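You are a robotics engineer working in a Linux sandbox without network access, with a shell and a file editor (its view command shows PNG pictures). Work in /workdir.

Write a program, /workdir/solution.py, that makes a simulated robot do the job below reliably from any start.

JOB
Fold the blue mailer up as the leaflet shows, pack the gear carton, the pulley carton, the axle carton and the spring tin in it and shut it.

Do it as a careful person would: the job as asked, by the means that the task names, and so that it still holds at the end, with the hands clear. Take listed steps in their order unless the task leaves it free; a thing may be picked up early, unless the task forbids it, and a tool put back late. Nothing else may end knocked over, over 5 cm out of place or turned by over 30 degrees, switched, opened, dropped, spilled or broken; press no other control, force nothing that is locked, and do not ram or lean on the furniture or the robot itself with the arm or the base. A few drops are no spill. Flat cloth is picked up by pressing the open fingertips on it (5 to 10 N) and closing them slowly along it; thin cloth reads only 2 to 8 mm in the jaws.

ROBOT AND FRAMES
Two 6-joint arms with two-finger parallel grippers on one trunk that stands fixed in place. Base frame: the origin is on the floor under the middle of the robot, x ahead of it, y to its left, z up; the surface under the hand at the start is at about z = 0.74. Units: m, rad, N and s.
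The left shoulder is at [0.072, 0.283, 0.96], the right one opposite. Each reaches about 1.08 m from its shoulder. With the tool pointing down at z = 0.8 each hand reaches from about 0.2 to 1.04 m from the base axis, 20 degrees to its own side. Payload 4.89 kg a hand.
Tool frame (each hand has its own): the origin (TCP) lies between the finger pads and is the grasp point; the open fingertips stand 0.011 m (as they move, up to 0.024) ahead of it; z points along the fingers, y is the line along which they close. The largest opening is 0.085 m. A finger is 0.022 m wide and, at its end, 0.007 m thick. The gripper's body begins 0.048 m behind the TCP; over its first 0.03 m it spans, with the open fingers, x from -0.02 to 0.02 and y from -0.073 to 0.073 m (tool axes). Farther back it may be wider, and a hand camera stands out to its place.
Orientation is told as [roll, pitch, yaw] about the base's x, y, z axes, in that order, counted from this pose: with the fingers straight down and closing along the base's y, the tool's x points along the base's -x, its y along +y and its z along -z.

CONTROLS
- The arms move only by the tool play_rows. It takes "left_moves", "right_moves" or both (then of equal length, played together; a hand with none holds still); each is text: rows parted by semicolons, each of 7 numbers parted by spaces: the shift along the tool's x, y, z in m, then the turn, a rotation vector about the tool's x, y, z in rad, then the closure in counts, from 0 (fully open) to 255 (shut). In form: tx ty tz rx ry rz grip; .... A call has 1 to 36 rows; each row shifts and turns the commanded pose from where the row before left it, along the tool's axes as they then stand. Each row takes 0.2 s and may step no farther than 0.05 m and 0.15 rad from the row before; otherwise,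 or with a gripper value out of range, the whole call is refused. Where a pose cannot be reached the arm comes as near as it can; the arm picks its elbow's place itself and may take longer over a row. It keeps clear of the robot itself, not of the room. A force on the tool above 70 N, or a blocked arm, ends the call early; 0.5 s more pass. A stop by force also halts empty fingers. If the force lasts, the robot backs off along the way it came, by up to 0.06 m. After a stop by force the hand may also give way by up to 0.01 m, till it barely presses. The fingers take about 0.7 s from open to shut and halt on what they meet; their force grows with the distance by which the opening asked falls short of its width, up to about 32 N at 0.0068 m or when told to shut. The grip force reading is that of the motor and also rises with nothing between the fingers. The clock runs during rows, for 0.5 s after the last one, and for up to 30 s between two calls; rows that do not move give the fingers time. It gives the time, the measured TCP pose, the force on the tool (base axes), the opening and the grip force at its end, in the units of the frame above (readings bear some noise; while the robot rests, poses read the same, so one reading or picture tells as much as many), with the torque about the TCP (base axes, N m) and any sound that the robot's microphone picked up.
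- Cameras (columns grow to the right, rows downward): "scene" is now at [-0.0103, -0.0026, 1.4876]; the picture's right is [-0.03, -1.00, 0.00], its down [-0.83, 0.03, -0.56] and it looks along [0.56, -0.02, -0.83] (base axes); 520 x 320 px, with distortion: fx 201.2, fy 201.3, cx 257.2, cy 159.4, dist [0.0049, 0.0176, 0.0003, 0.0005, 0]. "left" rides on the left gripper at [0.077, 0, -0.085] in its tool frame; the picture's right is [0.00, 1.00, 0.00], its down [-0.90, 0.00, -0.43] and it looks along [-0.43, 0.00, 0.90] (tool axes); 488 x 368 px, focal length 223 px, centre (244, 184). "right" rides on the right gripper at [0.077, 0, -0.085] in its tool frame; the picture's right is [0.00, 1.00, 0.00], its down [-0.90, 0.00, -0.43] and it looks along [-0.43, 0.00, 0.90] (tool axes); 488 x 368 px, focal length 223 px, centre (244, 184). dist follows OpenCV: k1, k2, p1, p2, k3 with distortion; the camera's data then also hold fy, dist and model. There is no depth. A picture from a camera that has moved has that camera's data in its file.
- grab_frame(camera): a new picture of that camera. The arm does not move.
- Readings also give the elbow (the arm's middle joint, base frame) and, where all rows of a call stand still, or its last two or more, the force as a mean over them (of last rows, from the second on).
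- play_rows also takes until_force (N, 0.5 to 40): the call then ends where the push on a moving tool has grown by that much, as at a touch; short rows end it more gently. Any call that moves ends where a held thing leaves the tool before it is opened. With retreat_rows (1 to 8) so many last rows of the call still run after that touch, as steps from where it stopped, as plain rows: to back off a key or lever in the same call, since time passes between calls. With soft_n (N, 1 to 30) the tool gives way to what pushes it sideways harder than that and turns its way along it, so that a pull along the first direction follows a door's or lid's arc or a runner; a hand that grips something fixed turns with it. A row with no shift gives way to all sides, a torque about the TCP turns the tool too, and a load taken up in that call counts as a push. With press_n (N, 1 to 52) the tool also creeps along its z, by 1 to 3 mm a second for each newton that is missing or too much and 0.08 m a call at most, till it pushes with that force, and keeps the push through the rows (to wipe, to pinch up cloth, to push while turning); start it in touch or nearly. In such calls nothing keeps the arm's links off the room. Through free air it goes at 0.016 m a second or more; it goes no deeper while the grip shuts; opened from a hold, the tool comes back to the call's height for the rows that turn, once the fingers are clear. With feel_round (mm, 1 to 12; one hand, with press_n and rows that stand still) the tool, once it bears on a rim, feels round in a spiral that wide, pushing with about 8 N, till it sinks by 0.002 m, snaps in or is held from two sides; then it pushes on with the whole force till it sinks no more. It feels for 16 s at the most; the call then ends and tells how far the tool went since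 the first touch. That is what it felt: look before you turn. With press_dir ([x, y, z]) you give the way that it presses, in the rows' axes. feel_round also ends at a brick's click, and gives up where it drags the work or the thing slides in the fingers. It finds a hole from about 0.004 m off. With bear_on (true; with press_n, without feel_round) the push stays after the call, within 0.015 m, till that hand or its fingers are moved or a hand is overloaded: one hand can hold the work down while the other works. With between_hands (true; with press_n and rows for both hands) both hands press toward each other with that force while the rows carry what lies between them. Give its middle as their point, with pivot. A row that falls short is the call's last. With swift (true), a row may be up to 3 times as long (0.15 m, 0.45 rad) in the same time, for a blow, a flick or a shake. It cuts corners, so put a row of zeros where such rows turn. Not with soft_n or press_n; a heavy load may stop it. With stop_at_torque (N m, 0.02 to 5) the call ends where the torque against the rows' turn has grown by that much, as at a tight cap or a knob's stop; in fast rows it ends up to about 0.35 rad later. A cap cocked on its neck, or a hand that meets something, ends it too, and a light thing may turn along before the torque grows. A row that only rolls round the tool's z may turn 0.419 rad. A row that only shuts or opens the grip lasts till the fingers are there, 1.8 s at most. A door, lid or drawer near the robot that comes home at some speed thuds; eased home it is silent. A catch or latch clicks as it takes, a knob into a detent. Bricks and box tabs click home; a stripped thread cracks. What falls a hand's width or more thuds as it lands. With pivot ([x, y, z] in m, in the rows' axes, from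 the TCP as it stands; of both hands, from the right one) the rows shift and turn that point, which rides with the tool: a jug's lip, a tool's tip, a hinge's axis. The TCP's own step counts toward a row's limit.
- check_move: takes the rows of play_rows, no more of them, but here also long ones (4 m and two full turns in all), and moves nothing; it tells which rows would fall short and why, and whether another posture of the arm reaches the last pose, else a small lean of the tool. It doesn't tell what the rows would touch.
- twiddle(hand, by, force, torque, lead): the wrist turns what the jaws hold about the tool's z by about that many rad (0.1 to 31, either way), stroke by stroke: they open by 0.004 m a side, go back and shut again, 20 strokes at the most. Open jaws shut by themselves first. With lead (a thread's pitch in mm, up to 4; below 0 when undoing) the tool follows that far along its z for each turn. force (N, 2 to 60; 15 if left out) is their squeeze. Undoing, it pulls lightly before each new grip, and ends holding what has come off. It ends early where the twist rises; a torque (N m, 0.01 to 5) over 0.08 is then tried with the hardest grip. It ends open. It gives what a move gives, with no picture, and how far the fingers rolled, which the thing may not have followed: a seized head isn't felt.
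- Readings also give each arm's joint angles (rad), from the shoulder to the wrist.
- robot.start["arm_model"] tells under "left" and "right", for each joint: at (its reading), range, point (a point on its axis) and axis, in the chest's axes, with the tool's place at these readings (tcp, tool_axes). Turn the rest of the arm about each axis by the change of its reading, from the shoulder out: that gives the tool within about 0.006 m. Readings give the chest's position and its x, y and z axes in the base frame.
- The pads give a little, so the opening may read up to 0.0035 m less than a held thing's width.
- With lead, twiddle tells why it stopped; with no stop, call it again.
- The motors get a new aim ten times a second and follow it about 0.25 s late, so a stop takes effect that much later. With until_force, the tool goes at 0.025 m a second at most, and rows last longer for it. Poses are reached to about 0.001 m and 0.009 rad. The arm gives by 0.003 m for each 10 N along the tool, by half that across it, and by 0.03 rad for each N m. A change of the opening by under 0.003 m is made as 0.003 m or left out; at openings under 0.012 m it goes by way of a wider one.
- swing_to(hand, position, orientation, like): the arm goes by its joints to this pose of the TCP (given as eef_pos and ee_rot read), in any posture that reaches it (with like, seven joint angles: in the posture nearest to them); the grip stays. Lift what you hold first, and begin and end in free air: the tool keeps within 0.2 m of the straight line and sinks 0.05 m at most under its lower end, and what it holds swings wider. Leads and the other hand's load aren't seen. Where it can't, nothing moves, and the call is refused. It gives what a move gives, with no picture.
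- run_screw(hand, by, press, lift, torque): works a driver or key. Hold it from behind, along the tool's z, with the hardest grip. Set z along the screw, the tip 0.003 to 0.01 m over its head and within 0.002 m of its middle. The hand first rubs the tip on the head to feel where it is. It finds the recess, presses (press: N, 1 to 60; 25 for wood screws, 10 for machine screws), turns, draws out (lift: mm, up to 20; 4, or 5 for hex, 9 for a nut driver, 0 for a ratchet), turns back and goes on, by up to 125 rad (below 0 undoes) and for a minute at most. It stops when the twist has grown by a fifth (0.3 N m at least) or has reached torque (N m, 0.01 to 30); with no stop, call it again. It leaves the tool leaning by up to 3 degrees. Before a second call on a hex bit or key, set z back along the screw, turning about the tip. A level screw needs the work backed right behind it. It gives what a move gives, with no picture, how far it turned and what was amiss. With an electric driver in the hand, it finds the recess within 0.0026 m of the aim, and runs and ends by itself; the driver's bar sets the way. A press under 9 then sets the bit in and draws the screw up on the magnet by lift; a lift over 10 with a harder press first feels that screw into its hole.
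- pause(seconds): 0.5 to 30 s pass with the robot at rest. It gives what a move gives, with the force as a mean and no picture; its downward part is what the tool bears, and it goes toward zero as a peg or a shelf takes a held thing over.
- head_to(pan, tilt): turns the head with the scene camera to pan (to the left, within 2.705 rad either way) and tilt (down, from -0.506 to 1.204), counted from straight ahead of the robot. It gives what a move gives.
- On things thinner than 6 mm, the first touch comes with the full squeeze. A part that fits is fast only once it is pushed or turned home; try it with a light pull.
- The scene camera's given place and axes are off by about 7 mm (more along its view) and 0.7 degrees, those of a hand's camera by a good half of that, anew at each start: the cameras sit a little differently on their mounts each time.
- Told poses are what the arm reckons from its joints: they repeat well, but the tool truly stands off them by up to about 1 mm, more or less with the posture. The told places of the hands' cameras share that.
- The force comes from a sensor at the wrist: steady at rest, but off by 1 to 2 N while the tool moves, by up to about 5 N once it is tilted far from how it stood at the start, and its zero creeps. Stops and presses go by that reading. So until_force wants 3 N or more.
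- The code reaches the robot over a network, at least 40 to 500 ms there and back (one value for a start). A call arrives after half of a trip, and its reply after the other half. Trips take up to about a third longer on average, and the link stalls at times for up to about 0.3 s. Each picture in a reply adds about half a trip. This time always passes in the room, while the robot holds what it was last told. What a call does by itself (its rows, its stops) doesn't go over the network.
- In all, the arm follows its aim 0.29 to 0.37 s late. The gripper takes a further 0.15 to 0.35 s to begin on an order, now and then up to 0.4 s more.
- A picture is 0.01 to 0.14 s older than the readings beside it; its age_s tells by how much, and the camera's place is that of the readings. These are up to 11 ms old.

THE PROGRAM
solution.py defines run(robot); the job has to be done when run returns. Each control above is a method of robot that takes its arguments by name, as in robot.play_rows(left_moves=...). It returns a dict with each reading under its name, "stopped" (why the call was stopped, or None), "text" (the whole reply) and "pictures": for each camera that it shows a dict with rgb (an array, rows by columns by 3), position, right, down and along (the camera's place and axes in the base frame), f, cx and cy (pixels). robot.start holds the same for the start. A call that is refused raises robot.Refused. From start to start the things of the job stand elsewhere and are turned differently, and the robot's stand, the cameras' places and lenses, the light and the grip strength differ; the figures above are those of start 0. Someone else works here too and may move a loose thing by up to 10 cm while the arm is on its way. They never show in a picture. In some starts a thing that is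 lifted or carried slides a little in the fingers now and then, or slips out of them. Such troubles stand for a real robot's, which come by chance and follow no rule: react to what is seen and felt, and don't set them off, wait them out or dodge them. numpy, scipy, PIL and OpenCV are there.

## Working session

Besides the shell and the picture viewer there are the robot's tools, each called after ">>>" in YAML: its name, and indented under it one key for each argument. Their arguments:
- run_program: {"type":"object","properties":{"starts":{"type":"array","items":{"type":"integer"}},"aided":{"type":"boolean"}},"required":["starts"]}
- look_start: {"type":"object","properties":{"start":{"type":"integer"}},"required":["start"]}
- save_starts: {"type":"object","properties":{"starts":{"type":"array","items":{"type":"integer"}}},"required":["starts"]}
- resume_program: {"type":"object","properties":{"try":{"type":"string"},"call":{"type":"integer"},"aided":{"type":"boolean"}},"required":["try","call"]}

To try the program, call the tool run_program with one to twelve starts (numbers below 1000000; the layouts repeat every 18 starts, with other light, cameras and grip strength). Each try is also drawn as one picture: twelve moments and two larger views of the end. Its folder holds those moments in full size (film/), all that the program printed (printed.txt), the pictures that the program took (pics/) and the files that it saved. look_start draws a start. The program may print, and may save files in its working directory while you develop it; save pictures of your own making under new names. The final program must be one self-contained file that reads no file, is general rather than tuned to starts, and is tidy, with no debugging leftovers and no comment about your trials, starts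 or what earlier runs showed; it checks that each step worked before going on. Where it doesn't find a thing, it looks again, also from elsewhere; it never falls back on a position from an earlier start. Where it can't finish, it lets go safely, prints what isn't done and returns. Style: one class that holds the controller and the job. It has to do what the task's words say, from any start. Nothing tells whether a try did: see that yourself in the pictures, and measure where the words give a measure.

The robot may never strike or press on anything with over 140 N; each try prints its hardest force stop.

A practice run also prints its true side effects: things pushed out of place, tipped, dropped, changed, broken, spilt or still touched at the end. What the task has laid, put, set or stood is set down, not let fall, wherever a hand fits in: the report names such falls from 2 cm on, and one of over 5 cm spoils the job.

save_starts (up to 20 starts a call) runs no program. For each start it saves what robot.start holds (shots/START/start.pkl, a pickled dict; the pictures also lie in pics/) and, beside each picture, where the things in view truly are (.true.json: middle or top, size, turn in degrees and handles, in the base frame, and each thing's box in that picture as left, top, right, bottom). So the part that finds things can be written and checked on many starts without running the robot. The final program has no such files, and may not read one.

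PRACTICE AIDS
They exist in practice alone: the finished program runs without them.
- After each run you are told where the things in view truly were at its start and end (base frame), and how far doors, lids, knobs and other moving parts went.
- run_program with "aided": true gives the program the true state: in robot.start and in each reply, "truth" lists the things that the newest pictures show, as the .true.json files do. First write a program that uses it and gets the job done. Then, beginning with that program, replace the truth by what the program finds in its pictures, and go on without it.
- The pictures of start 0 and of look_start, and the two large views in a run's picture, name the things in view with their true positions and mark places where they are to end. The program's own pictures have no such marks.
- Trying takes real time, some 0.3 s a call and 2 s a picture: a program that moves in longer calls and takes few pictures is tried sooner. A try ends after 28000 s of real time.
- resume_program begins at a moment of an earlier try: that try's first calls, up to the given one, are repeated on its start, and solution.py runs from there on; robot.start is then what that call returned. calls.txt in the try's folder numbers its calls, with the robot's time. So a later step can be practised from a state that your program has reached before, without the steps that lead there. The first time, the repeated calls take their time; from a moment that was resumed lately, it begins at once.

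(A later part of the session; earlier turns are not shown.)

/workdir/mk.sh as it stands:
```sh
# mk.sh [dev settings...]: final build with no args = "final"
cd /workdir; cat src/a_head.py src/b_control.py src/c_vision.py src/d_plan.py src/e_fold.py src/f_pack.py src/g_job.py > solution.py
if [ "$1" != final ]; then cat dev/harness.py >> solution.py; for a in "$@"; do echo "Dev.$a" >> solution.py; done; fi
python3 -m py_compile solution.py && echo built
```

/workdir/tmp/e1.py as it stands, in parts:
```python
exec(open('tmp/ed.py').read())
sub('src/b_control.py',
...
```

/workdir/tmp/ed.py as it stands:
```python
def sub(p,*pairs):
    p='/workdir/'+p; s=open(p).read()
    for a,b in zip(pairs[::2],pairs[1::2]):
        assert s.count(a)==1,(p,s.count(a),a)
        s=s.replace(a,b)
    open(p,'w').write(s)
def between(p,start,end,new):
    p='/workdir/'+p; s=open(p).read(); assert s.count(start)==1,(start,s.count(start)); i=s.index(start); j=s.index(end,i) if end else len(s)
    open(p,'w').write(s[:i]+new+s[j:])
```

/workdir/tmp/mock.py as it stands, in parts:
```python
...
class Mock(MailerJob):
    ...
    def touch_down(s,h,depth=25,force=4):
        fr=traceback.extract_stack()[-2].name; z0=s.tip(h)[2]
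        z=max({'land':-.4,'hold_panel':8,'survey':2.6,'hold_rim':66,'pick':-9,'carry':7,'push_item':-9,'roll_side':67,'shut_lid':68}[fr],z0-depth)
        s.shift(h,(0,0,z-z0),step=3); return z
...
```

```bash
cd /workdir; cat tmp/mock.py; cat tmp/mk.sh; cat dev/harness.py
```

```text
"""kinematic dry run: python3 tmp/mock.py [v] starts"""
exec(open('/workdir/tmp/i6.py').read().split('def sets')[0])
import traceback
from scipy.spatial import cKDTree
G={}; exec(open('/workdir/dev/geo.py').read(),G)
HULL={w:G['hull'](w) for w in range(0,90,5)}
cv2.setNumThreads(1)
class Robot:
    class Refused(Exception): pass
    def __init__(s):
        s.start=pickle.load(open('/workdir/shots/0/start.pkl','rb')); s.r={k:v for k,v in s.start.items() if k not in('pictures',)}; s.t=0; s.calls=0
    def play_rows(s,left_moves=None,right_moves=None,**o):
        assert not(left_moves and right_moves) or left_moves.count(';')==right_moves.count(';')
        h=LEFT if left_moves else RIGHT; rows=np.array([r.split() for r in (left_moves or right_moves).split(';')],float)
        assert 1<=len(rows)<=36 and np.linalg.norm(rows[:,:3],axis=1).max()<=.05 and np.linalg.norm(rows[:,3:6],axis=1).max()<=.15,rows
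        s.t+=.2*len(rows)+.9; s.calls+=1
        return dict(stopped=None,text='',time=s.t)
    def pause(s,seconds): s.t+=seconds; return dict(stopped=None,text='',time=s.t)
    def head_to(s,pan,tilt): return dict(stopped=None,text='')
class Mock(MailerJob):
    def __init__(s,n,verbose):
        super().__init__(Robot()); s.n=n; s.v=verbose; s.at=dict(s.goal); s.out={}; s.ev=[]
        t=pickle.load(open('/workdir/tmp/leaf.pkl','rb'))[n%18]; s.leaf=vec(1000*t['centre'][0],1000*t['centre'][1],740),turn(z=t['yaw'])
    def measured(s,h): return (s.at[h].tcp,s.at[h].axes) if hasattr(s,'at') else super().measured(h)
    def opening(s,h): return 40 if traceback.extract_stack()[-2].name in('carry',) else s.at[h].width+10 if traceback.extract_stack()[-2].name=='pick' else s.at[h].width if hasattr(s,'at') else super().opening(h)
    def pts(s,p):
        H=HULL[int(round(p.width/5))*5]; return p.tcp+(H[:,:3]+(0,0,s.tip_length(p.width)))@p.axes.T,H[:,3]
    def flag(s,k,v):
        if v<s.out.get(k,(999,))[0]: s.out[k]=(v,)
    def play(s,paths,**o):
        for h,path in paths.items(): s.check(h,path)
        r=super().play(paths,**o); s.at.update({h:p[-1] for h,p in paths.items()}); return r
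    def check(s,h,path):
        fr=[f.name+':%d'%f.lineno for f in traceback.extract_stack()[:-1] if f.name not in('move','play','check','shift','<lambda>','touch_down')][-1]
        other=cKDTree(s.pts(s.at[HAND[-SIDE[h]]])[0]); op=s.at[HAND[-SIDE[h]]]; F=list(zip(PANELS,[x[0] for x in s.slabs],*s.panel_frames(s.state)))
        for p in path:
            lw=s.leeway(h,p.tcp,p.axes)
            if lw<3: s.flag((fr,h[0],'leeway'),lw)
            W,part=s.pts(p); d=other.query(W,distance_upper_bound=40)[0].min()
            if d<15: s.flag((fr,h[0],'hands'),d)
            d=np.linalg.norm(p.tcp-242*p.axes[:,2]-op.tcp+242*op.axes[:,2])
            if d<200: s.flag((fr,h[0],'wrists'),d)
            if s.table:
                L=(W-s.leaf[0])@s.leaf[1]; d=np.max([abs(L[:,0])-210,abs(L[:,1])-96.5,L[:,2]-265,(-96.5+.505*L[:,2]-L[:,1])*.893],axis=0).min()
                if d<25: s.flag((fr,h[0],'leaflet'),d)
                m=W[:,2]<s.state['z']+70
                if m.any() and s.map_value(s.table['taken'],W[m]).any(): s.flag((fr,h[0],'taken'),0)
                m=W[:,2]<s.state['z']+20
                for nm,pl in s.items.items():
                    if m.any() and not any(k in fr for k in('pick','carry','release','push_item')):
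                        d=s.outside_item(nm,pl,W[m])[0].min()
                        if d<3: s.flag((fr,h[0],nm[:4]),d)
                if s.v and not any(k in fr for k in s.CONTACT):
                    for nm,sl,A,t in F:
                        d=(((W-t)@A)@sl[:,:3].T+sl[:,3]).max(1); i=d.argmin()
                        if d[i]<6: s.flag((fr,h[0],nm,G['PART'][int(part[i])]),d[i])
    CONTACT=('bear_down','feel_edge','lift_back','raise_front','press_back','straighten','fold_ear','roll_side','fold_wing','crease_tuck','shut_lid','land','rise')
    def touch_down(s,h,depth=25,force=4):
        fr=traceback.extract_stack()[-2].name; z0=s.tip(h)[2]
        z=max({'land':-.4,'hold_panel':8,'survey':2.6,'hold_rim':66,'pick':-9,'carry':7,'push_item':-9,'roll_side':67,'shut_lid':68}[fr],z0-depth)
        s.shift(h,(0,0,z-z0),step=3); return z
    def feel_edge(s,h,d,f,first=5): s.shift(h,d*(first+2))
    def force(s,h): return vec(0,0,s.holds.get(h,0))
    def look(s,*c): s.robot.t+=.4*len(c); return []
    def fit(s,views,state,*a): return Fit(state,1,0)
    def search_mailer(s,*a): s.m=pickle.load(open(f'/workdir/tmp/map{s.n}.pkl','rb')); return {k:s.m[0][k] for k in('x','y','yaw')},.9
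    def calibrate(s,*a): s.state.update(s.m[0])
    def map_table(s,v): s.table=s.m[1]
    def find_items(s,v): s.items=s.m[2]
    def see_item(s,n,v,half):
        if os.environ.get('R') and half==130:
            if not hasattr(s,'rng'): s.rng=np.random.default_rng(s.n+int(os.environ['R'])); s.mv=set()
            if n not in s.mv and s.rng.random()<.3:
                s.mv.add(n); low=s.border_points(s.state); low=low[low[:,2]<770]
                for _ in range(50):
                    a=s.rng.random()*360; p=s.items[n]+vec(cos(a),sin(a),0)*s.rng.uniform(60,100); g=s.table['grid']; m=s.outside_item(n,p,g)[0]<4
                    if s.outside_item(n,p,low)[0].min()>4 and not(abs(s.to_mailer(vec(*p[:2],0))[:2])<(110,65)).all() and (s.state['back']>30 or not s.silhouette(s.state,g)[m].any()) and s.table['from edge'][m].min()>0 and not s.table['taken'][m].any() and s.from_items(set(ITEMS)-{n})[m].min()>0:
                        s.items[n]=p; s.ev.append('MOVED-%s(%d,%d)'%(n[0],*s.item_place(n)[:2])); break
        return True
    def drag_flat(s,w):
        super().drag_flat(w); s.ev.append('at'+str([np.round(s.to_mailer(s.goal[h].tcp)[:2],-1) for h in SIDE]).replace('array','').replace('[','').replace(']','').replace(' ','').replace('.',''))
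    def slide(s,w): s.ev.append('slide%d(%d,%d,%d)'%(len(w)-1,*w[-1])); super().slide(w)
    def set_aside(s,n,r): a=s.items[n]; super().set_aside(n,r); s.ev.append('aside-%s%d'%(n[0],np.linalg.norm((s.items[n]-a)[:2])))
    def pack(s,n):
        s.ev.append('%s(%d,%d)'%(n[0],*s.item_place(n)[:2])) if os.environ.get('P') else 0; super().pack(n)
    def steps(s):
        def w(what,m):
            def f(*a):
                s.out={}; s.ev=[]
                try: m(*a)
                finally:
                    if s.out or s.ev: print('  ',what,*s.ev,*['[%s %.0f]'%(' '.join(k),v[0]) for k,v in s.out.items()],flush=True)
            return f
        return [(what,w(what,m),*a) for what,m,*a in super().steps()]
if __name__=='__main__':
    a=sys.argv[1:]; v=a[0]=='v'
    for n in a[v:]:
        J=Mock(int(n),v); print('start',n); J.run(); print('   time %.0f calls %d'%(J.robot.t,J.robot.calls))
cd /workdir; sh mk.sh final; (python3 tmp/mock.py ${1:-18 19 20 21 22 23} > tmp/m1.txt 2>&1 &  python3 tmp/mock.py ${2:-24 25 26 27 28 29} > tmp/m2.txt 2>&1; wait); cat tmp/m1.txt tmp/m2.txt | sed -E 's/\[set_jaws[^]]*\]//g; s/\[[a-z_0-9:]* [lr] wrists (1[6-9].|200)\]//g' | grep -E '\[|slide|aside|start|Error|line|Giving|Not|Mishap|MOVED' | cut -c1-300


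# ======================================================================== dev harness
import pickle, time, os, sys, glob, traceback, builtins, resource
cv2.setNumThreads(1)
TRUE={'front':'front wall','back':'back wall','lid':'lid','tuck':'tuck flap'}
for h_ in SIDE: TRUE.update({f'{h_} front ear':f'{h_} front ear',f'{h_} back ear':f'{h_} back ear',f'{h_} outer wall':f'{h_} outer wall',f'{h_} rim':f'{h_} wall top',f'{h_} inner wall':f'{h_} inner wall',f'{h_} wing':f'{h_} lid wing'})
SHORT={k:(''.join(w[0] for w in k.split()) if ' ' in k else k) for k in TRUE}
LOG=open('log.txt','w')
def log(*a): builtins.print(*a,file=LOG,flush=True)
def print(*a): log('PRINT',*a)
def fm(v,k=0): return ' '.join('%.*f'%(k,x) for x in v)
class Dev(MailerJob):
    OVERRIDE=False; RESUME=None; STOP=None; WATCH=()
    def __init__(s,robot):
        s.n=0; s.fits=[]; s.truth={}; s.fresh={}; s.pics=0; s.recs=[]; s.what=''; s.t0=time.time()
        super().__init__(robot); s.take(robot.start); s.first=robot.start
    def take(s,r):
        for x in r.get('truth') or []: s.truth[x['name']]=x; s.fresh[x['name']]=s.n
    def note(s,r):
        s.n+=1; s.take(r)
        for l in r['text'].split('\n'):
            if l.startswith('heard') or 'reach' in l or 'would' in l: log('   !',l[:170])
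        return super().note(r)
    def play(s,paths,**o):
        st=super().play(paths,**o); hand=list(paths)[0]; p,_=s.measured(hand); ot=HAND[-SIDE[hand]]
        fr=[f.name for f in traceback.extract_stack()[:-1] if f.name not in('move','play','shift','<lambda>','once')][-1]
        log('#%d'%s.n,fr,hand[0].upper(),fm(s.tip(hand),1),'e',fm((p-s.goal[hand].tcp)@s.frame[0],1),'F',fm(s.force(hand)),'w%.0f'%s.opening(hand),'o',fm(s.force(ot)),'' if 'as much as was asked' in st else st[:110])
        if fr in s.WATCH and s.truth and abs(s.tip(hand)[0])<140:
            s.look(SCENE,LEFT,RIGHT); t=s.true_state(); m=s.truth['blue mailer']
            log('  T',' '.join('%s=%.0f'%(SHORT.get(k,k),v) for k,v in t.items() if not k.startswith(ot)),'z%.0f'%(1000*m['centre'][2]),'tilt',m.get('tilt'),
                'iw',fm(s.to_mailer(1000*vec(*s.truth.get(f'blue mailer {hand} inner wall',m)['centre']))),'ow',fm(s.to_mailer(1000*vec(*s.truth.get(f'blue mailer {hand} outer wall',m)['centre']))))
        return st
    def true_state(s,age=3):
        t={}
        for k,v in TRUE.items():
            x=s.truth.get('blue mailer '+v)
            if x and s.n-s.fresh['blue mailer '+v]<=age: t[k]=x['now']
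        m=s.truth.get('blue mailer')
        if m and s.n-s.fresh['blue mailer']<=age: t.update(x=1000*m['centre'][0],y=1000*m['centre'][1],yaw=s.state['yaw']+wrap(m['yaw']-s.state['yaw']))
        return t
    def look(s,*cams):
        out=[]
        for c in cams:
            v=super().look(c)[0]; v['n']=s.n; v['reply']={k:x for k,x in s.reply.items() if k not in('pictures','truth','text')}; out.append(v)
        return out
    def slim(s,v): return {**{k:x for k,x in v.items() if k not in('rgb','warmth','clear','blue')},'png':cv2.imencode('.png',np.uint8(v['rgb']))[1],'clear':cv2.imencode('.png',np.uint8(v['clear']*255))[1]}
    def fit(s,*a):
        f=super().fit(*a); s.fits.append(f); return f
    def track(s,views):
        before=dict(s.state); a=(dict(s.expected),); s.fits=[]; t0=time.process_time(); ok=super().track(views); t=s.true_state(); s.share=max(f.share for f in s.fits)
        pickle.dump({'views':[s.slim(v) for v in views],'before':before,'args':a,'after':dict(s.state),'true':t,'what':s.what},open('trk%04d.pkl'%s.n,'wb'))
        err={k:s.state[k]-t[k] for k in t}
        bad={k:e for k,e in err.items() if abs(e)>(3 if k in('x','y') else 2 if k=='yaw' else 12 if 'rim' in k or 'inner' in k else 5)}
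        log('TRK #%d'%s.n,'%.1fs'%(time.process_time()-t0),'sh%.2f'%getattr(s,'share',0),'@',fm([s.state[k] for k in('x','y','yaw')]),'err',fm([err.get(k,99) for k in('x','y','yaw')],1),
            ' '.join('%s=%.0f'%(SHORT[k],t.get(k,s.state[k]))+('(%+.0f)'%err[k] if abs(err.get(k,0))>1.5 else '' if k in t else '?') for k in CREASES if abs(t.get(k,0))>2.5 or abs(s.state[k])>2.5),'BAD '+','.join(SHORT.get(k,k) for k in bad) if bad else '','' if ok else 'LOST')
        if s.OVERRIDE: s.state.update({k:t[k] for k in bad})
        return ok
    def item_err(s,name,place):
        x=s.truth.get(name)
        if not x or s.n-s.fresh[name]>3: return None
        return vec(place[0]-1000*x['centre'][0],place[1]-1000*x['centre'][1],0 if 'tin' in name else wrap(2*(place[2]-x['yaw']))/2)
    def spot_item(s,name,views,centre,half,height=ITEM_HEIGHT):
        p=super().spot_item(name,views,centre,half,height); e=None if p is None else s.item_err(name,p); x=s.truth.get(name)
        if half<500: pickle.dump({'views':[s.slim(v) for v in views],'state':dict(s.state),'args':(name,centre,half,height),'true':x,'items':dict(s.items)},open('itm%04d_%s.pkl'%(s.n,name[0]),'wb'))
        log('ITEM #%d'%s.n,name,'NONE' if p is None else fm(s.to_mailer(vec(*p[:2],0))[:2])+' %.0f'%(p[2]-s.state['yaw']),'' if e is None else 'err '+fm(e,1)+(' BAD' if abs(e).max()>5 else ''),'' if not x else 'tilt%d z%.0f'%(x['tilt'],1000*x['centre'][2]))
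        return p
    def release(s,hand,name,width):
        if s.truth:
            s.look(hand); x=s.truth.get(name)
            if x: log('HELD',name,fm((1000*vec(*x['centre'])-s.measured(hand)[0])@s.frame[0],1),'tilt',x['tilt'])
        super().release(hand,name,width)
    def calibrate(s,views,h):
        super().calibrate(views,h); t=s.true_state(99); m=s.truth.get('blue mailer')
        log('CAL',fm([s.state[k] for k in('x','y','yaw','z')],1),'true',fm([t.get(k,0) for k in('x','y','yaw')]),m and m['foot_top_z'])
        if h<1: pickle.dump([s.slim(v) for v in views],open('survey.pkl','wb'))
    def plan_slide(s,stage,r):
        t0=time.process_time(); w=super().plan_slide(stage,r); log('PLAN',list(s.stages())[-len(stage)],len(w)-1,fm(w[0]),'->',fm(w[-1]),'%.1fs'%(time.process_time()-t0)); return w
    def steps(s):
        def wrapd(i,what,m):
            def f(*a):
                if s.what==what: log('=== again'); return m(*a)
                s.what=what; log('=== %d %s  call %d sim %.0f real %.0f cpu %.0f mem %d'%(i,what,s.n,s.reply['time'],time.time()-s.t0,time.process_time(),resource.getrusage(0).ru_maxrss//1024))
                pickle.dump({k:getattr(s,k) for k in('state','table','items','table_colour','holds','n','stage','expected')}|{'goal':{h:tuple(g) for h,g in s.goal.items()},'i':i,'time':s.reply['time'],'start':{k:s.robot.start[k] for k in('chest position','arm_model')} if not s.RESUME else s.old},open('ck%02d.pkl'%i,'wb'))
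                if s.STOP is not None and i>=s.STOP: raise KeyboardInterrupt
                return m(*a)
            return f
        L=[(w,wrapd(i,w,m),*a) for i,(w,m,*a) in enumerate(super().steps())]
        if s.RESUME:
            c=pickle.load(open(s.RESUME,'rb')); s.old=c['start']; s.robot.start.update(c['start'])
            for k in('state','table','items','table_colour','holds','n','stage','expected'): setattr(s,k,c[k])
            s.goal={h:Pose(*g) for h,g in c['goal'].items()}; L=L[c['i']:]
        return L
def run(robot):
    J=Dev(robot)
    try: J.run()
    except KeyboardInterrupt: pass
    except Exception: log('CRASH',traceback.format_exc()); return
    J.look(SCENE,LEFT,RIGHT); log('END sim %.0f'%J.reply['time'],{SHORT.get(k,k):round(v) for k,v in J.true_state().items()},{k[0]:fm(J.to_mailer(1000*vec(*J.truth[k]['centre']))) for k in ITEMS if k in J.truth})
```

```bash
cd /workdir; cat src/d_plan.py src/f_pack.py
```

```text
    # ---------------------------------------------------------------- making room

    def stages(self):
        """For each stage: its most awkward poses, where a fingertip lands on the table, and where the lid bars the way to an item."""
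        def pinch(side):
            return [(HAND[side], (45 * side, -61.5, 38), pointing(90 - 90 * side, 20 * side))]

        def ears(side):
            return [(HAND[side], *self.ear_contact(side, *where)) for where in ((1, -36), (1, -36, 100), (1, 60), (-1, -36, 100), (-1, 90))]

        def wall(side):
            return [(HAND[side], (x * side, 0, z), pointing(-90)) for x, z in ((250, 0), (250, 60), (100, 15), (100, 110))]

        def wing(side):
            return [(HAND[side], (x * side, y, z), pointing(90 + 90 * side, 62 * side)) for x, y, z in ((188, 114, 143), (75, 50, 115))]

        panel = (LEFT, (-178, 0, 0), pointing(180, -30))
        return {
            "back wall": Stage([panel, (RIGHT, (-119, 233, 60), pointing(20)), (RIGHT, (-119, 172, 125), pointing(5, -10, 13))], [(-122, 240)]),
            "front wall": Stage([panel, (RIGHT, (-85, -132, 0), pointing(0)), (RIGHT, (-78, -60, 55), pointing(0, 0, -12))], [(-85, -137)]),
            "lid": Stage([panel, (RIGHT, (-70, 115, 50), pointing(0, 0, 40)), (RIGHT, (-70, 165, 150), pointing(0, 0, 25)),
                          (RIGHT, (125, 70, 135), pointing(0, 10, 10))]),
            "right ears": Stage(pinch(-1) + ears(1)),
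            "left side": Stage(pinch(1) + ears(-1) + wall(-1), [(-253, 0)]),
            "right side": Stage(pinch(-1) + wall(1) + wing(1), [(253, 0)]),
            "lid flaps": Stage(pinch(1) + wing(-1) + [(LEFT, (0, 61, 294), pointing(180)), (LEFT, (0, 75, 220), pointing(180, 0, -28)),
                                                     (LEFT, (0, 150, 155), pointing(180, 0, -29))]),
            "packing": Stage([(LEFT, (42, 0, 5), pointing(180)), (LEFT, (42, 0, 5), pointing(-90)), (LEFT, (26, -13, 105), pointing(-90))],
                             shade=[(x, y) for x in np.linspace(-97, 97, 5) for y in range(10, 300, 48)]),
            "shutting": Stage([(RIGHT, (110, -5, 66), pointing(0, 17)), (LEFT, (0, 115, 260), pointing(180, 0, 18)),
                               (LEFT, (0, -74, 68), pointing(180, 0, -25))]),
        }

    def outline(self):
        """Points round the mailer's panels, in the mailer frame."""
        return np.unique(np.round(self.to_mailer(self.border_points(self.state)) * (1, 1, 0) / 6) * 6, axis=0)[::2]

    def from_items(self, names):
        """The distance of each cell of the map from the named items."""
        distances = [self.outside_item(name, self.items[name], self.table["grid"])[0] for name in names if name in self.items]
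        return np.min(distances + [np.full(self.table["taken"].shape, 1000.0)], axis=0)

    def shortfall(self, layer, places, wanted):
        """By how much the nearest of some places (last axis but one) is nearer than wanted, on a map of distances."""
        return np.maximum((wanted - self.map_value(layer, places)).max(-1), 0)

    def awkwardness(self, stage, origins, yaw, from_taken, from_items):
        """What it costs to work a stage with the mailer at each origin; about 10 is worth a slide."""
        (poses, landings, shade), axes = stage, turn(z=yaw)
        leeway = np.min([self.leeway(hand, origins + axes @ (point - 24.5 * tool[:, 2]), axes @ tool) for hand, point, tool in poses], axis=0)
        hands = np.array([point - back * tool[:, 2] for *_, point, tool in poses + [self.perch_place(side) for side in HAND]
                          for back in (0, 100, 200, 300)])
        cost = np.maximum(self.margin - leeway, 0) ** 2 / 14 + 1.5 * max(abs(yaw + 80) - 42, 0)
        for layer, wanted in ((self.table["from tall"], 75 - hands[:, 2] / 4), (from_taken, 45 - hands[:, 2] / 2.5)):
            cost += self.shortfall(layer, origins[..., None, :] + hands @ axes.T, wanted) / 2
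        if shade:
            cost += 1.5 * self.shortfall(from_items, origins[..., None, :2] + shade @ axes[:2, :2].T, self.margin + 20)
        for x, y in landings:
            spot = origins[..., None, :] + axes @ (x, y, 0)
            cost += 4 * self.shortfall(self.table["from edge"], spot, 25) + 4 * self.shortfall(from_taken, spot, 35)
            cost += 2 * self.shortfall(self.table["from tall"], spot, 70) + 5 * (self.shortfall(from_items, spot, 28) > 0)
        return cost

    def no_slide(self):
        return vec(self.state["x"], self.state["y"], self.state["yaw"])[None]

    def plan_slide(self, stages, reluctance):
        """The cheapest way, as places (x, y, yaw), to where the first of the stages can be worked; staying is a way of one place."""
        (stage, *later), outline = stages, self.outline()
        from_taken, from_items, from_edge = self.distances(self.table["taken"]), self.from_items(self.loose_items()), self.table["from edge"]
        if self.awkwardness(stage, self.frame[1], self.state["yaw"], from_taken, from_items) < reluctance:
            return self.no_slide()
        origins = self.level_grid(self.frame[1], 300, 10, self.state["z"])
        yaws = self.state["yaw"] + np.arange(-180, 181, 5)
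        crossing, staying = np.full((2, len(yaws), *origins.shape[:2]), 1e4)
        floor = np.array([(x, y, 0) for x in (-108, 108) for y in (-61.5, 61.5)])
        for index, yaw in enumerate(yaws):
            if abs(yaw + 80) > max(abs(self.state["yaw"] + 80), 55) + 11:
                continue
            card, corners, core = (origins[:, :, None] + points @ turn(z=yaw).T for points in (outline, floor, 0.75 * floor))
            crossing[index] = (0.2 + 0.15 * self.shortfall(from_taken, card, 22) ** 2 + 0.2 * self.shortfall(from_items, card, 8)
                               + self.shortfall(from_edge, core, 15))
            staying[index] = (self.awkwardness(stage, origins, yaw, from_taken, from_items)
                              + sum(np.minimum(self.awkwardness(other, origins, yaw, from_taken, from_items) / 2, 7) for other in later)
                              + 2 * self.shortfall(from_edge, corners, 15) + 2 * self.shortfall(self.table["from tall"], card, 20)
                              + (max(abs(yaw + 80) - 25, 0) / 5) ** 2)
        here = tuple(size // 2 for size in crossing.shape)
        staying[here] -= reluctance
        cost = np.full(crossing.shape, np.inf)
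        cost[here] = 0
        for _ in range(70):
            cost = np.minimum(cost, crossing + np.minimum(ndimage.minimum_filter(cost, 3) + 0.1, ndimage.minimum_filter(
                cost, footprint=ndimage.generate_binary_structure(3, 1))))
        way = [np.unravel_index((cost + staying).argmin(), cost.shape)]
        while way[-1] != here:
            corner = np.maximum(np.subtract(way[-1], 1), 0)
            around = cost[tuple(slice(low, i + 2) for low, i in zip(corner, way[-1]))]
            way.append(tuple(corner + np.unravel_index(around.argmin(), around.shape)))
        return np.array([(*origins[row, column, :2], yaws[index]) for index, row, column in reversed(way)])

    def needed_room(self, way, stages):
        """The distance of each cell of the map from where the mailer will pass and from what the stages need free."""
        grid, axes = self.table["grid"], turn(z=way[-1, 2])[:2, :2]
        swept = np.any([self.silhouette({**self.state, "x": x, "y": y, "yaw": yaw}, grid) for x, y, yaw in way], axis=0)
        spots = [way[-1, :2] + axes @ spot for stage in stages for spot in stage.landings + stage.shade]
        return np.min([self.distances(swept)] + [np.linalg.norm(grid[..., :2] - spot, axis=-1) - 22 for spot in spots], axis=0)

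    def make_room(self, name):
        """Slides the mailer to where both arms can work on it, and sets aside the items that are in the way."""
        stages, moved = list(self.stages().values())[list(self.stages()).index(name):], []
        for count in range(14):
            way = self.plan_slide(stages, 10 + 1.5 * count)
            room = self.needed_room(way, stages[:1])
            in_the_way = [item for item in self.loose_items() if room[self.from_items([item]) < 0].min() < 6
                          and moved.count(item) < 2 and self.grips(item, any_way=True)]
            if not in_the_way and len(way) == 1:
                return
            self.park_both()
            for item in in_the_way:
                self.set_aside(item, self.needed_room(way, stages))
            moved += in_the_way
            if not in_the_way:
                self.slide(way[:9])

    def ride(self, pose, way):
        """The poses of a hand that rides with the mailer along a way."""
        origin, turns = self.frame[1], [turn(z=yaw - self.state["yaw"]) for yaw in way[:, 2]]
        return [Pose(vec(*place[:2], origin[2]) + turned @ (pose.tcp - origin), turned @ pose.axes, pose.width)
                for place, turned in zip(way, turns)]

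    def ease(self, hand, path):
        """The least room that a hand has along a path, within its range and from tall things."""
        return min(min(self.leeway(hand, tcp, axes), self.map_value(self.table["from tall"], tcp) - 55) for tcp, axes, _ in path)

    def slide(self, way):
        """Takes the mailer along a way of places (x, y, yaw)."""
        way = ndimage.zoom(np.vstack([way[:1], (way[:-2] + way[1:-1] + way[2:]) / 3, way[-1:]]), (3, 1), order=1)
        self.expected = dict(zip(("x", "y", "yaw"), way[-1]))
        if self.state["front"] > 70:
            self.drag_by_wall(way)
        else:
            self.drag_flat(np.vstack([way, 2 * way[-1] - way[-2]]))
        self.locate()
        self.park_both()

    def drag_by_wall(self, way):
        hand = max(SIDE, key=lambda hand: self.ease(hand, self.ride(self.pose(*self.wall_grip(SIDE[hand])), way)))
        self.perch(hand)
        self.pinch_wall(SIDE[hand])
        self.move(hand, *self.ride(self.goal[hand], way))
        self.set_jaws(hand, 30)
        self.rise(hand, 150)

    def drag_flat(self, way):
        """Presses the open fingertips of both hands on the card, far apart so that it also follows their turn."""
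        def stroke(hand, spot):
            middle = self.ride(self.pose((*spot, 0), np.eye(3)), way)[len(way) // 2].tcp
            axes = pointing(heading(self.shoulder(hand) - middle) - way[len(way) // 2, 2])
            down = [self.pose((*spot, height), axes, 45) for height in (28, 18, 10, 6, 3, 0, -2, -2)]
            along = self.ride(down[-1], way)
            return down + along + [along[-1]._replace(tcp=along[-1].tcp + (0, 0, up)) for up in (0, 0, 15, 50, 90, 130, 170)]

        def merit(paths):
            abreast = min(left.tcp[1] - right.tcp[1] for left, right in zip(paths[LEFT], paths[RIGHT]))
            return min(*(self.ease(hand, path) for hand, path in paths.items()), 40) + abreast / 8

        spots = [(-195, 0), (195, 0)] + ([(0, -88), (0, 205)] if self.state["back"] < 10 else [])
        paths = max(({LEFT: stroke(LEFT, a), RIGHT: stroke(RIGHT, b)} for a, b in permutations(spots, 2)
                     if np.hypot(*np.subtract(a, b)) > 260), key=merit)
        for hand, (first, *_) in paths.items():
            self.move(hand, self.in_reach(hand, first._replace(tcp=first.tcp + (0, 0, 270))), first._replace(tcp=first.tcp + (0, 0, 90)), first)
        for part in (slice(8), slice(8, None)):
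            stopped = self.play({hand: path[part] for hand, path in paths.items()})
            if stopped:
                raise RuntimeError(f"the hands did not get through: {stopped}")

    # ---------------------------------------------------------------- the items

    def item_place(self, name):
        """The item's middle in the mailer frame."""
        return self.to_mailer(vec(*self.items[name][:2], self.state["z"]))

    def in_mailer(self, name):
        return name in self.items and (abs(self.item_place(name)[:2]) < (100, 60)).all()

    def loose_items(self):
        return [name for name in self.items if not self.in_mailer(name)]

    def see_item(self, name, views, half):
        """Updates the item's place if the views show it near where it was; says whether they do."""
        height = ITEM_HEIGHT + CARD * self.in_mailer(name)
        place = self.spot_item(name, views, self.items[name], half, height) if name in self.items else None
        if place is not None:
            self.items[name] = place
        return place is not None

    def search_item(self, name):
        """Looks all over the table for an item, from above each part of it in turn."""
        self.park_both()
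        last = self.items.get(name, self.to_base(vec(-280, 0, 0)))
        for target, swing in ((last, 0), (last, 70), (self.frame[1], 0), (self.to_base(vec(-260, -150, 0)), -40),
                              (self.to_base(vec(-260, 170, 0)), 40), (self.to_base(vec(260, 0, 0)), 0)):
            target = vec(*target[:2], self.state["z"])
            hand = self.nearer_hand(target)
            self.move(hand, self.overhead(hand, target, 300, swing, 85))
            place = self.spot_item(name, self.look(hand, SCENE), target, 300)
            self.park(hand)
            if place is not None:
                self.items[name] = place
                return
        self.items[name] = vec(*self.to_base(vec(0, 110, 0))[:2], self.state["yaw"])
        raise RuntimeError(f"the {name} was not found, and may lie under the lid")

    def grips(self, name, any_way=False):
        """The ways to take an item that keep the hand off the mailer, the roomiest first, as (room, hand, azimuth, width)."""
        def from_card(points, height):
            standing = card[card[:, 2] > self.state["z"] + height]
            return np.linalg.norm((standing[:, None] - points)[..., :2], axis=-1).min(initial=999)

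        item, place, card = ITEMS[name], self.items[name], self.border_points(self.state)
        centre = vec(*place[:2], self.state["z"] + 27)
        clearance = np.minimum(self.from_items(set(ITEMS) - {name}), self.distances(self.table["taken"]))
        turns = range(0, 360, 20) if item.rounding else (0, 90, 180, 270) if any_way and item.length < 75 else (item.grip_turn, item.grip_turn + 180)
        ways = []
        for hand, angle in product(SIDE, turns):
            width, azimuth = item.length if angle % 180 == 0 else item.width, place[2] + angle + 90
            axes = pointing(azimuth)
            fingers = centre + np.outer((-1, 1), axes[:, 1]) * (width / 2 + 12)
            knuckles = centre + np.outer((-1, 0, 1), axes[:, 1]) * 60
            from_mailer = min(from_card(knuckles, 30) - 20, from_card(centre, 75) - 50, from_card(centre + 85 * axes[:, 0], 75) - 34)
            room = min(from_mailer, self.map_value(clearance, fingers).min() - 11, self.map_value(self.table["from tall"], knuckles).min() - 40,
                       *(self.leeway(hand, centre + (0, 0, up), axes) - 10 for up in (0, 120)))
            preference = -abs(wrap(azimuth - heading(self.shoulder(hand) - centre))) / 60 - 7 * (hand == RIGHT)
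            if from_mailer > 0 and room > -25:
                ways.append((min(room, 14) + preference, room, hand, azimuth, width))
        return [way[1:] for way in sorted(ways, reverse=True)]

    def grip_room(self, name, any_way=False):
        return next((room for room, *_ in self.grips(name, any_way)), -100)

    def pick(self, name, any_way=False):
        """Takes an item and lifts it; gives the hand and the width held."""
        def best_grip(hands):
            for _, *grip in self.grips(name, any_way):
                if grip[0] in hands:
                    return grip
            self.margin += 10
            raise RuntimeError(f"there is no room to take the {name}")

        def over(height):
            _, azimuth, width = best_grip([hand])
            tcp = vec(*self.items[name][:2], self.state["z"] + height + self.tip_length(width))
            return Pose(tcp, pointing(azimuth), min(width + 14, 85)), width

        hand = best_grip(SIDE)[0]
        if hand == RIGHT or self.item_place(name)[0] > -80:
            self.park(HAND[-SIDE[hand]], self.items[name])
        pose = over(150)[0]
        self.move(hand, self.in_reach(hand, pose._replace(tcp=vec(*pose.tcp[:2], max(pose.tcp[2], self.goal[hand].tcp[2])))), pose)
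        for height in (150, 90, 90, 90):
            before = self.items[name]
            if not self.see_item(name, self.look(hand, SCENE) if height > 100 else self.look(hand), 130):
                self.search_item(name)
                raise RuntimeError(f"the {name} was not where it had been")
            moved = np.linalg.norm(self.items[name][:2] - before[:2])
            if height < 100 and moved < 8:
                break
            self.move(hand, over(90)[0])
        pose, width = over(28)
        self.move(hand, pose)
        self.touch_down(hand, 25.5, 6)
        if self.goal[hand].tcp[2] > pose.tcp[2] - 19:
            raise RuntimeError(f"a finger came down on something beside the {name}")
        self.set_jaws(hand, width - 12, 6)
        if abs(self.opening(hand) - width + 2) > 5:
            raise RuntimeError(f"the jaws did not close on the {name}")
        return hand, width

    def carry(self, hand, name, width, stops, nudge=0.0):
        """Takes the held item through stops (point of the mailer frame, azimuth) and sets it down; failing that, takes it back."""
        trail = [self.goal[hand]._replace(tcp=self.goal[hand].tcp + (0, 0, 20))]
        try:
            self.move(hand, trail[0], step=10)
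            for point, azimuth in stops:
                self.move(hand, self.pose(point, pointing(azimuth), width)._replace(width=0), step=30 if point[2] > 40 else 14)
                if self.opening(hand) < 12:
                    raise RuntimeError(f"the {name} slipped out of the jaws")
                trail.append(self.goal[hand])
            if self.touch_down(hand, 30) > 19:
                raise RuntimeError(f"the {name} came down on something")
            self.shift(hand, (0, nudge, 0.3), step=5)
        except RuntimeError:
            if self.opening(hand) > 12:
                self.move(hand, *reversed(trail), step=20)
                self.touch_down(hand)
                self.release(hand, name, width)
            raise
        self.release(hand, name, width)

    def release(self, hand, name, width):
        self.items[name] = vec(*self.goal[hand].tcp[:2], heading(self.goal[hand].axes[:, 1]) + 90 * (width < ITEMS[name].length))
        self.set_jaws(hand, width + 7, 5)
        self.shift(hand, (0, 0, 90))

    def set_aside(self, name, from_work):
        """Puts an item on a free spot of the table nearby; `from_work` maps the distance from what must stay free."""
        hand, width = self.pick(name, any_way=True)
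        grid, axes, flat = self.table["grid"], self.goal[hand].axes, self.state["back"] < 30
        ways, from_taken = np.linspace(self.to_base(self.item_place(name)), grid, 7)[1:], self.distances(self.table["taken"])
        from_lid = (abs(self.to_mailer(ways)[..., :2] - (0, 95)) - (150, 45)).max(-1).min(0)
        room = np.min([self.from_items(set(ITEMS) - {name}) - 8, from_taken - 8, self.table["from edge"] + 12,
                       self.map_value(self.table["from tall"], ways).min(0) - 45, from_lid + 999 * flat]
                      + [45 + self.leeway(hand, grid + (0, 0, up), axes) for up in (25, 175)], axis=0)
        score = (np.minimum(np.minimum(room, from_work), 64) + 3 * np.minimum(room - 45, 0)
                 - np.linalg.norm(grid[..., :2] - self.items[name][:2], axis=-1) / 25)
        way, azimuth = ways.reshape(6, -1, 3)[:, score.argmax()], heading(axes[:, 0]) - self.state["yaw"]
        spot, height = self.to_mailer(way[-1]), (0, 0, 45 if flat and self.map_value(from_taken, way).min() > 65 else 105)
        self.carry(hand, name, width, [(point, azimuth) for point in (self.item_place(name) + height, spot + height, spot + (0, 0, 20))])
        self.see_item(name, self.look(hand), 30)
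        self.park(hand)

    def look_inside(self):
        """Measures the mailer and what lies in it from above; gives the items that it shows."""
        self.move(LEFT, self.pose((0, -15, 135), pointing(-90), 70))
        views = [view for view in self.locate() if view["camera"] == LEFT]
        return [name for name in ITEMS if self.in_mailer(name) and self.see_item(name, views, 35)]

    def push_item(self, name):
        """Pushes an item along the mailer's floor toward its slot, with the shut fingertips."""
        def clear_of_card(point):
            x = np.clip(point[0], -50, 52)
            return vec(x, np.clip(point[1], -36, 32 - 1.3 * max(abs(x) - 36, 0)), 8)

        axes, slot, place = pointing(-90), vec(*ITEMS[name].slot, 0), self.item_place(name)
        direction = np.sign(slot - place) * (abs(slot - place) == abs(slot - place).max())
        behind = place - np.arange(70)[:, None] * direction
        reach = (self.outside_item(name, self.items[name], self.to_base(behind))[0] < 0).sum() + abs(direction) @ (5.5, 11, 0)
        start, end = clear_of_card(place - (reach + 9) * direction), clear_of_card(place + ((slot - place) @ direction - reach) * direction)
        self.move(LEFT, self.pose((*start[:2], 90), axes), rows=5)
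        self.move(LEFT, self.pose((*start[:2], 32), axes), step=20)
        if self.touch_down(LEFT, 24) < 12:
            self.move(LEFT, self.pose(end, axes), step=6)
            self.shift(LEFT, -6 * direction)
            self.items[name][:2] += (self.frame[0] @ direction)[:2] * ((slot - place) @ direction)
        self.rise(LEFT, 90)

    def lay_in(self, name):
        item = ITEMS[name]
        if name not in self.items:
            self.search_item(name)
        for _ in range(2):
            if self.grip_room(name) < 2:
                crowd = [other for other in self.loose_items() if np.linalg.norm((self.items[other] - self.items[name])[:2]) < 95]
                self.set_aside(max(crowd, key=lambda other: min(self.grip_room(other, any_way=True), 2) + (other == name)),
                               self.needed_room(self.no_slide(), [self.stages()["packing"]]) - 20)
        hand, width = self.pick(name)
        start, (x, y) = self.item_place(name), item.drop
        beside = np.copysign(190, start[0])
        lifted = [start + (0, 0, 105)] + [(beside, start[1], 105)] * bool(abs(start[0]) < 190 and start[1] > 0)
        points = [(beside, -15, 105)] * bool(start[1] > -70) + [(x, min(y, -15), 105), (x, y, 95), (x, y, 26)]
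        self.carry(hand, name, width, [*[(point, heading(self.goal[hand].axes[:, 0]) - self.state["yaw"]) for point in lifted],
                                       *[(point, SIDE[hand] * item.grip_turn - 90) for point in points]], item.nudge)
        if hand == RIGHT:
            self.perch(RIGHT)
            self.perch(LEFT)

    def pack(self, name):
        """Lays an item in the mailer and pushes it to its slot."""
        if self.stage != "packing":
            self.take_hold("packing")
        if not self.in_mailer(name):
            self.lay_in(name)
        for pushes_left in (3, 2, 1, 0):
            if name not in self.look_inside():
                self.perch(LEFT)
                self.search_item(name)
                raise RuntimeError(f"the {name} is not where it was laid")
            if not pushes_left or abs(self.item_place(name)[:2] - ITEMS[name].slot).max() < 7:
                break
            self.push_item(name)
        self.perch(LEFT)

    def check_contents(self):
        """Packs anew whatever the mailer does not show in its slot."""
        seen = self.look_inside()
        self.perch(LEFT)
        for name, item in ITEMS.items():
            if name not in seen or abs(self.item_place(name)[:2] - item.slot).max() > 10:
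                self.pack(name)
```

```bash
cd /workdir; python3 - <<'E'
exec(open('tmp/ed.py').read())
sub('tmp/mock.py',"def touch_down(s,h,depth=25,force=4):\n        fr=","def touch_down(s,h,depth=25,force=4,step=3):\n        s.clicks+=2; fr=","'shut_lid':68","'shut_lid':62")
E
time sh tmp/mk.sh "18 19 20 21 22 23 24 25 26" "27 28 29 30 31 32 33 35" | sed -E 's/at\([^ ]*//g'
```

```text
built
start 18
   lifting the back wall aside-a57 slide3(571,-103,-65)   
   squaring the back wall slide5(571,-153,-55)
   folding the right back ear [fold_ear:1144 r taken 0]
start 19
   finding the blank [survey:632 l leeway -8]
   lifting the back wall aside-s46  
   raising the front wall slide8(439,-462,-117) 
   folding the right back ear slide3(429,-452,-102)
   folding the left wing aside-s65 slide8(429,-372,-102) slide8(419,-292,-97) slide2(429,-272,-87) 
   packing the gear carton slide6(409,-332,-102) 
   packing the pulley carton [pick:1375 r leeway 2] 
   shutting the lid slide8(409,-252,-102) slide8(439,-172,-92)    
start 20
   raising the front wall aside-g30 aside-g192 slide8(463,-89,-107)  
start 21
   lifting the back wall aside-g39 slide8(609,-158,-17)  slide8(569,-158,-57)    
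start 22
   raising the front wall slide6(443,-144,-83) 
start 23
   lifting the back wall aside-p362 aside-s63 slide8(633,-111,-57)  slide2(613,-111,-52)    
   raising the front wall slide3(643,-111,-67) 
   squaring the back wall slide6(583,-121,-42)
   rolling the right wall slide4(583,-81,-57)
start 24
   raising the front wall slide4(588,-102,-57) 
   squaring the back wall slide3(558,-132,-57)
start 25
   shutting the lid slide4(440,-157,-91)    
start 26
   lifting the back wall slide8(350,-167,-77)   
   raising the front wall slide8(430,-147,-87) 
start 27
   raising the front wall slide2(590,-115,-59) 
   squaring the back wall slide3(560,-135,-54)
start 28
   squaring the back wall slide2(566,-147,-57)
start 29
   raising the front wall slide5(601,-52,-64) 
   squaring the back wall slide7(571,-112,-44)
   folding the left back ear aside-g56 
   rolling the right wall slide3(591,-83,-59)
start 30
   raising the front wall slide4(574,-178,-65) 
   shutting the lid slide2(564,-178,-55)    
start 31
   lifting the back wall slide8(457,-243,15)  slide8(457,-243,-24)  slide8(437,-223,-64)   
   raising the front wall slide5(487,-183,-74) 
start 32
   raising the front wall aside-s140 slide8(429,-141,-81)  
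start 33
   lifting the back wall aside-a104 aside-p41 slide8(368,-111,-93)  [pick:1386 l taken 0] [pick:1387 l taken 0]   [carry:1399 l taken 0]  [drag_flat:949 r wrists 127] 
   folding the right back ear slide7(438,-141,-83)
   folding the left back ear [fold_ear:1144 l taken 0]
start 35
   squaring the back wall aside-g36 aside-g40 slide8(562,-174,-55) 
real	2m53.926s
user	5m3.176s
sys	0m1.097s
```

```bash
cd /workdir; sh mk.sh; cp -r src tmp/src_050
```

```text
built
```

>>> run_program:
  starts: [111,113]
  aided: true

```text
start 111: the program ran to its end; ended at 1292 s after 660 calls; force stops 0; side effects: none; picture: runs/050_start111/film.png
truly, at the start (base frame, m): blue mailer middle [0.668, -0.099, 0.741], turned 22.0 degrees; gear carton middle [0.365, -0.037, 0.749], turned -176.0 degrees; blue mailer inside top [0.666, -0.096, 0.743], turned 22.0 degrees; pulley carton middle [0.336, 0.098, 0.749], turned 85.0 degrees; axle carton middle [0.393, 0.141, 0.748], turned -47.0 degrees; spring tin middle [0.476, 0.205, 0.749], turned -178.0 degrees; door lever middle [0.573, 0.66, 1.021], turned to -0.0 degrees (shut 0.0, open 40.0); blue mailer left front ear middle [0.58, -0.234, 0.741], turned to -0.0 degrees (shut 90.0, open 0.0); blue mailer left wall top middle [0.506, -0.165, 0.741], turned to 0.0 degrees (shut 90.0, open 0.0); blue mailer left outer wall middle [0.538, -0.152, 0.741], turned to 0.0 degrees (shut 90.0, open 0.0); blue mailer left inner wall middle [0.474, -0.178, 0.741], turned to 0.0 degrees (shut 90.0, open 0.0); blue mailer front wall middle [0.703, -0.185, 0.741], turned to 0.0 degrees (shut 90.0, open 0.0); leaflet middle [0.899, 0.163, 0.873], turned -45.0 degrees; blue mailer tuck flap middle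 [0.564, 0.153, 0.741], turned to -0.0 degrees (shut 90.0, open 0.0); blue mailer right lid wing middle [0.709, 0.118, 0.741], turned to 0.0 degrees (shut 90.0, open 0.0); blue mailer left back ear middle [0.51, -0.065, 0.741], turned to 0.0 degrees (shut 90.0, open 0.0)
truly, at the end (base frame, m): blue mailer left wall top middle [0.522, -0.067, 0.804], turned to 92.6 degrees (shut 90.0, open 0.0); blue mailer right wall top middle [0.628, -0.248, 0.804], turned to 92.9 degrees (shut 90.0, open 0.0); blue mailer left lid wing middle [0.526, -0.073, 0.779], turned to 90.1 degrees (shut 90.0, open 0.0); blue mailer left outer wall middle [0.52, -0.064, 0.773], turned to 89.6 degrees (shut 90.0, open 0.0); blue mailer right lid wing middle [0.625, -0.241, 0.779], turned to 89.3 degrees (shut 90.0, open 0.0); blue mailer right outer wall middle [0.63, -0.251, 0.773], turned to 89.6 degrees (shut 90.0, open 0.0); blue mailer left inner wall middle [0.524, -0.07, 0.773], turned to 86.8 degrees (shut 90.0, open 0.0); blue mailer right inner wall middle [0.627, -0.245, 0.773], turned to 86.4 degrees (shut 90.0, open 0.0); blue mailer lid middle [0.576, -0.157, 0.802], turned to 91.5 degrees (shut 90.0, open 0.0); blue mailer front wall middle [0.522, -0.189, 0.773], turned to 89.6 degrees (shut 90.0, open 0.0); blue mailer back wall middle [0.628, -0.126, 0.773], turned to 90.7 degrees (shut 90.0, open 0.0); red magnet middle [0.784, -0.438, 0.759], turned -45.0 degrees; steel yoke ring middle [0.866, -0.371, 0.756], turned 135.0 degrees; blue magnet middle [0.837, -0.491, 0.759], turned -45.0 degrees; brown bearing bridge middle [0.979, -0.315, 0.744], turned -45.0 degrees
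truly, parts that move: door lever turns from 0 (shut) to 40 (open) degrees: -0 at the start, -0 to -0 on the way, -0 at the end; blue mailer left front ear turns from 90 (shut) to 0 (open) degrees: -0 at the start, -52.7 to 151.1 on the way, 89.5 at the end; blue mailer left wall top turns from 90 (shut) to 0 (open) degrees: 0 at the start, -1.6 to 98.8 on the way, 92.6 at the end; blue mailer left outer wall turns from 90 (shut) to 0 (open) degrees: 0 at the start, -4.1 to 90.4 on the way, 89.6 at the end; blue mailer left inner wall turns from 90 (shut) to 0 (open) degrees: 0 at the start, 0 to 104.8 on the way, 86.8 at the end; blue mailer front wall turns from 90 (shut) to 0 (open) degrees: 0 at the start, 0 to 154.8 on the way, 89.6 at the end; blue mailer tuck flap turns from 90 (shut) to 0 (open) degrees: -0 at the start, -0 to 99.1 on the way, 88.1 at the end; blue mailer right lid wing turns from 90 (shut) to 0 (open) degrees: 0 at the start, -0.4 to 156 on the way, 89.3 at the end

start 113: the program ran to its end; ended at 1526 s after 752 calls; force stops 0; side effects: none; picture: runs/050_start113/film.png
truly, at the start (base frame, m): blue mailer middle [0.713, -0.103, 0.741], turned -53.0 degrees; gear carton middle [0.57, 0.165, 0.749], turned 113.0 degrees; blue mailer inside top [0.716, -0.1, 0.743], turned -53.0 degrees; pulley carton middle [0.464, 0.001, 0.749], turned 100.0 degrees; axle carton middle [0.633, 0.22, 0.748], turned 148.0 degrees; spring tin middle [0.525, 0.096, 0.749], turned -137.0 degrees; blue mailer left inner wall middle [0.587, 0.064, 0.741], turned to 0.0 degrees (shut 90.0, open 0.0); blue mailer front wall middle [0.639, -0.158, 0.741], turned to 0.0 degrees (shut 90.0, open 0.0); blue mailer left wall top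 middle [0.607, 0.037, 0.741], turned to 0.0 degrees (shut 90.0, open 0.0); blue mailer left front ear middle [0.56, -0.052, 0.741], turned to -0.0 degrees (shut 90.0, open 0.0); blue mailer left back ear middle [0.706, 0.058, 0.741], turned to 0.0 degrees (shut 90.0, open 0.0); door lever middle [0.715, 0.66, 1.021], turned to -0.0 degrees (shut 0.0, open 40.0); blue mailer left lid wing middle [0.788, 0.105, 0.741], turned to 0.0 degrees (shut 90.0, open 0.0); blue mailer left outer wall middle [0.628, 0.009, 0.741], turned to 0.0 degrees (shut 90.0, open 0.0); blue mailer right front ear middle [0.719, -0.263, 0.741], turned to -0.0 degrees (shut 90.0, open 0.0); blue mailer right outer wall middle [0.797, -0.214, 0.741], turned to 0.0 degrees (shut 90.0, open 0.0)
truly, at the end (base frame, m): blue mailer right wall top middle [0.503, -0.079, 0.804], turned to 93.0 degrees (shut 90.0, open 0.0); blue mailer left wall top middle [0.558, 0.125, 0.804], turned to 93.9 degrees (shut 90.0, open 0.0); blue mailer right lid wing middle [0.506, -0.07, 0.779], turned to 93.3 degrees (shut 90.0, open 0.0); blue mailer right outer wall middle [0.502, -0.082, 0.773], turned to 89.6 degrees (shut 90.0, open 0.0); blue mailer left lid wing middle [0.556, 0.115, 0.779], turned to 93.0 degrees (shut 90.0, open 0.0); blue mailer left outer wall middle [0.559, 0.128, 0.773], turned to 89.6 degrees (shut 90.0, open 0.0); blue mailer right inner wall middle [0.504, -0.075, 0.773], turned to 86.4 degrees (shut 90.0, open 0.0); blue mailer left inner wall middle [0.557, 0.121, 0.773], turned to 85.5 degrees (shut 90.0, open 0.0); blue mailer lid middle [0.531, 0.023, 0.802], turned to 91.4 degrees (shut 90.0, open 0.0); blue mailer front wall middle [0.471, 0.039, 0.773], turned to 89.3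 degrees (shut 90.0, open 0.0); blue mailer back wall middle [0.589, 0.007, 0.773], turned to 90.8 degrees (shut 90.0, open 0.0)
truly, parts that move: blue mailer left inner wall turns from 90 (shut) to 0 (open) degrees: 0 at the start, 0 to 99.2 on the way, 85.5 at the end; blue mailer front wall turns from 90 (shut) to 0 (open) degrees: 0 at the start, 0 to 153.4 on the way, 89.3 at the end; blue mailer left wall top turns from 90 (shut) to 0 (open) degrees: 0 at the start, -1.5 to 98.6 on the way, 93.9 at the end; blue mailer left front ear turns from 90 (shut) to 0 (open) degrees: -0 at the start, -47.7 to 150.1 on the way, 89.5 at the end; blue mailer left back ear turns from 90 (shut) to 0 (open) degrees: 0 at the start, -37.7 to 150.6 on the way, 89.6 at the end; door lever turns from 0 (shut) to 40 (open) degrees: -0 at the start, -0 to -0 on the way, -0 at the end; blue mailer left lid wing turns from 90 (shut) to 0 (open) degrees: 0 at the start, -0.8 to 156.2 on the way, 93 at the end; blue mailer left outer wall turns from 90 (shut) to 0 (open) degrees: 0 at the start, -2.5 to 90.4 on the way, 89.6 at the end
```

```bash
cd /workdir; for d in runs/050_*; do echo $d; grep -E "^(PRINT|CRASH|END)" $d/log.txt | cut -c1-300; cat $d/printed.txt | tail -5; done; grep -c BAD runs/050_*/log.txt
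```

```text
runs/050_start111
PRINT Mishap in lifting the back wall: the hands did not get through: stopped in row 21 (left hand): the held thing left the tool; the commanded pose is now the measured one.
PRINT Mishap in folding the right wing: the fold did not stay.
PRINT Mishap in packing the pulley carton: the jaws did not close on the pulley carton.
PRINT The mailer is folded, packed and shut.
END sim 1291 {'front': 90, 'back': 91, 'lid': 92, 'low': 90, 'lr': 93, 'liw': 87, 'lw': 90, 'row': 90, 'rr': 93, 'riw': 86, 'rw': 89} {'g': '-55 26 13', 'p': '-58 -24 13', 'a': '40 37 12', 's': '26 -14 13'}
runs/050_start113
PRINT Mishap in raising the front wall: the hands did not get through: stopped in row 12 (left hand): the held thing left the tool; the commanded pose is now the measured one.
PRINT The mailer is folded, packed and shut.
END sim 1525 {'front': 89, 'back': 91, 'lid': 91, 'low': 90, 'lr': 94, 'liw': 86, 'lw': 93, 'row': 90, 'rr': 93, 'riw': 86, 'rw': 93} {'g': '-55 26 12', 'p': '-60 -23 12', 'a': '40 36 11', 's': '25 -15 12'}
runs/050_start111/log.txt:2
runs/050_start113/log.txt:0
```

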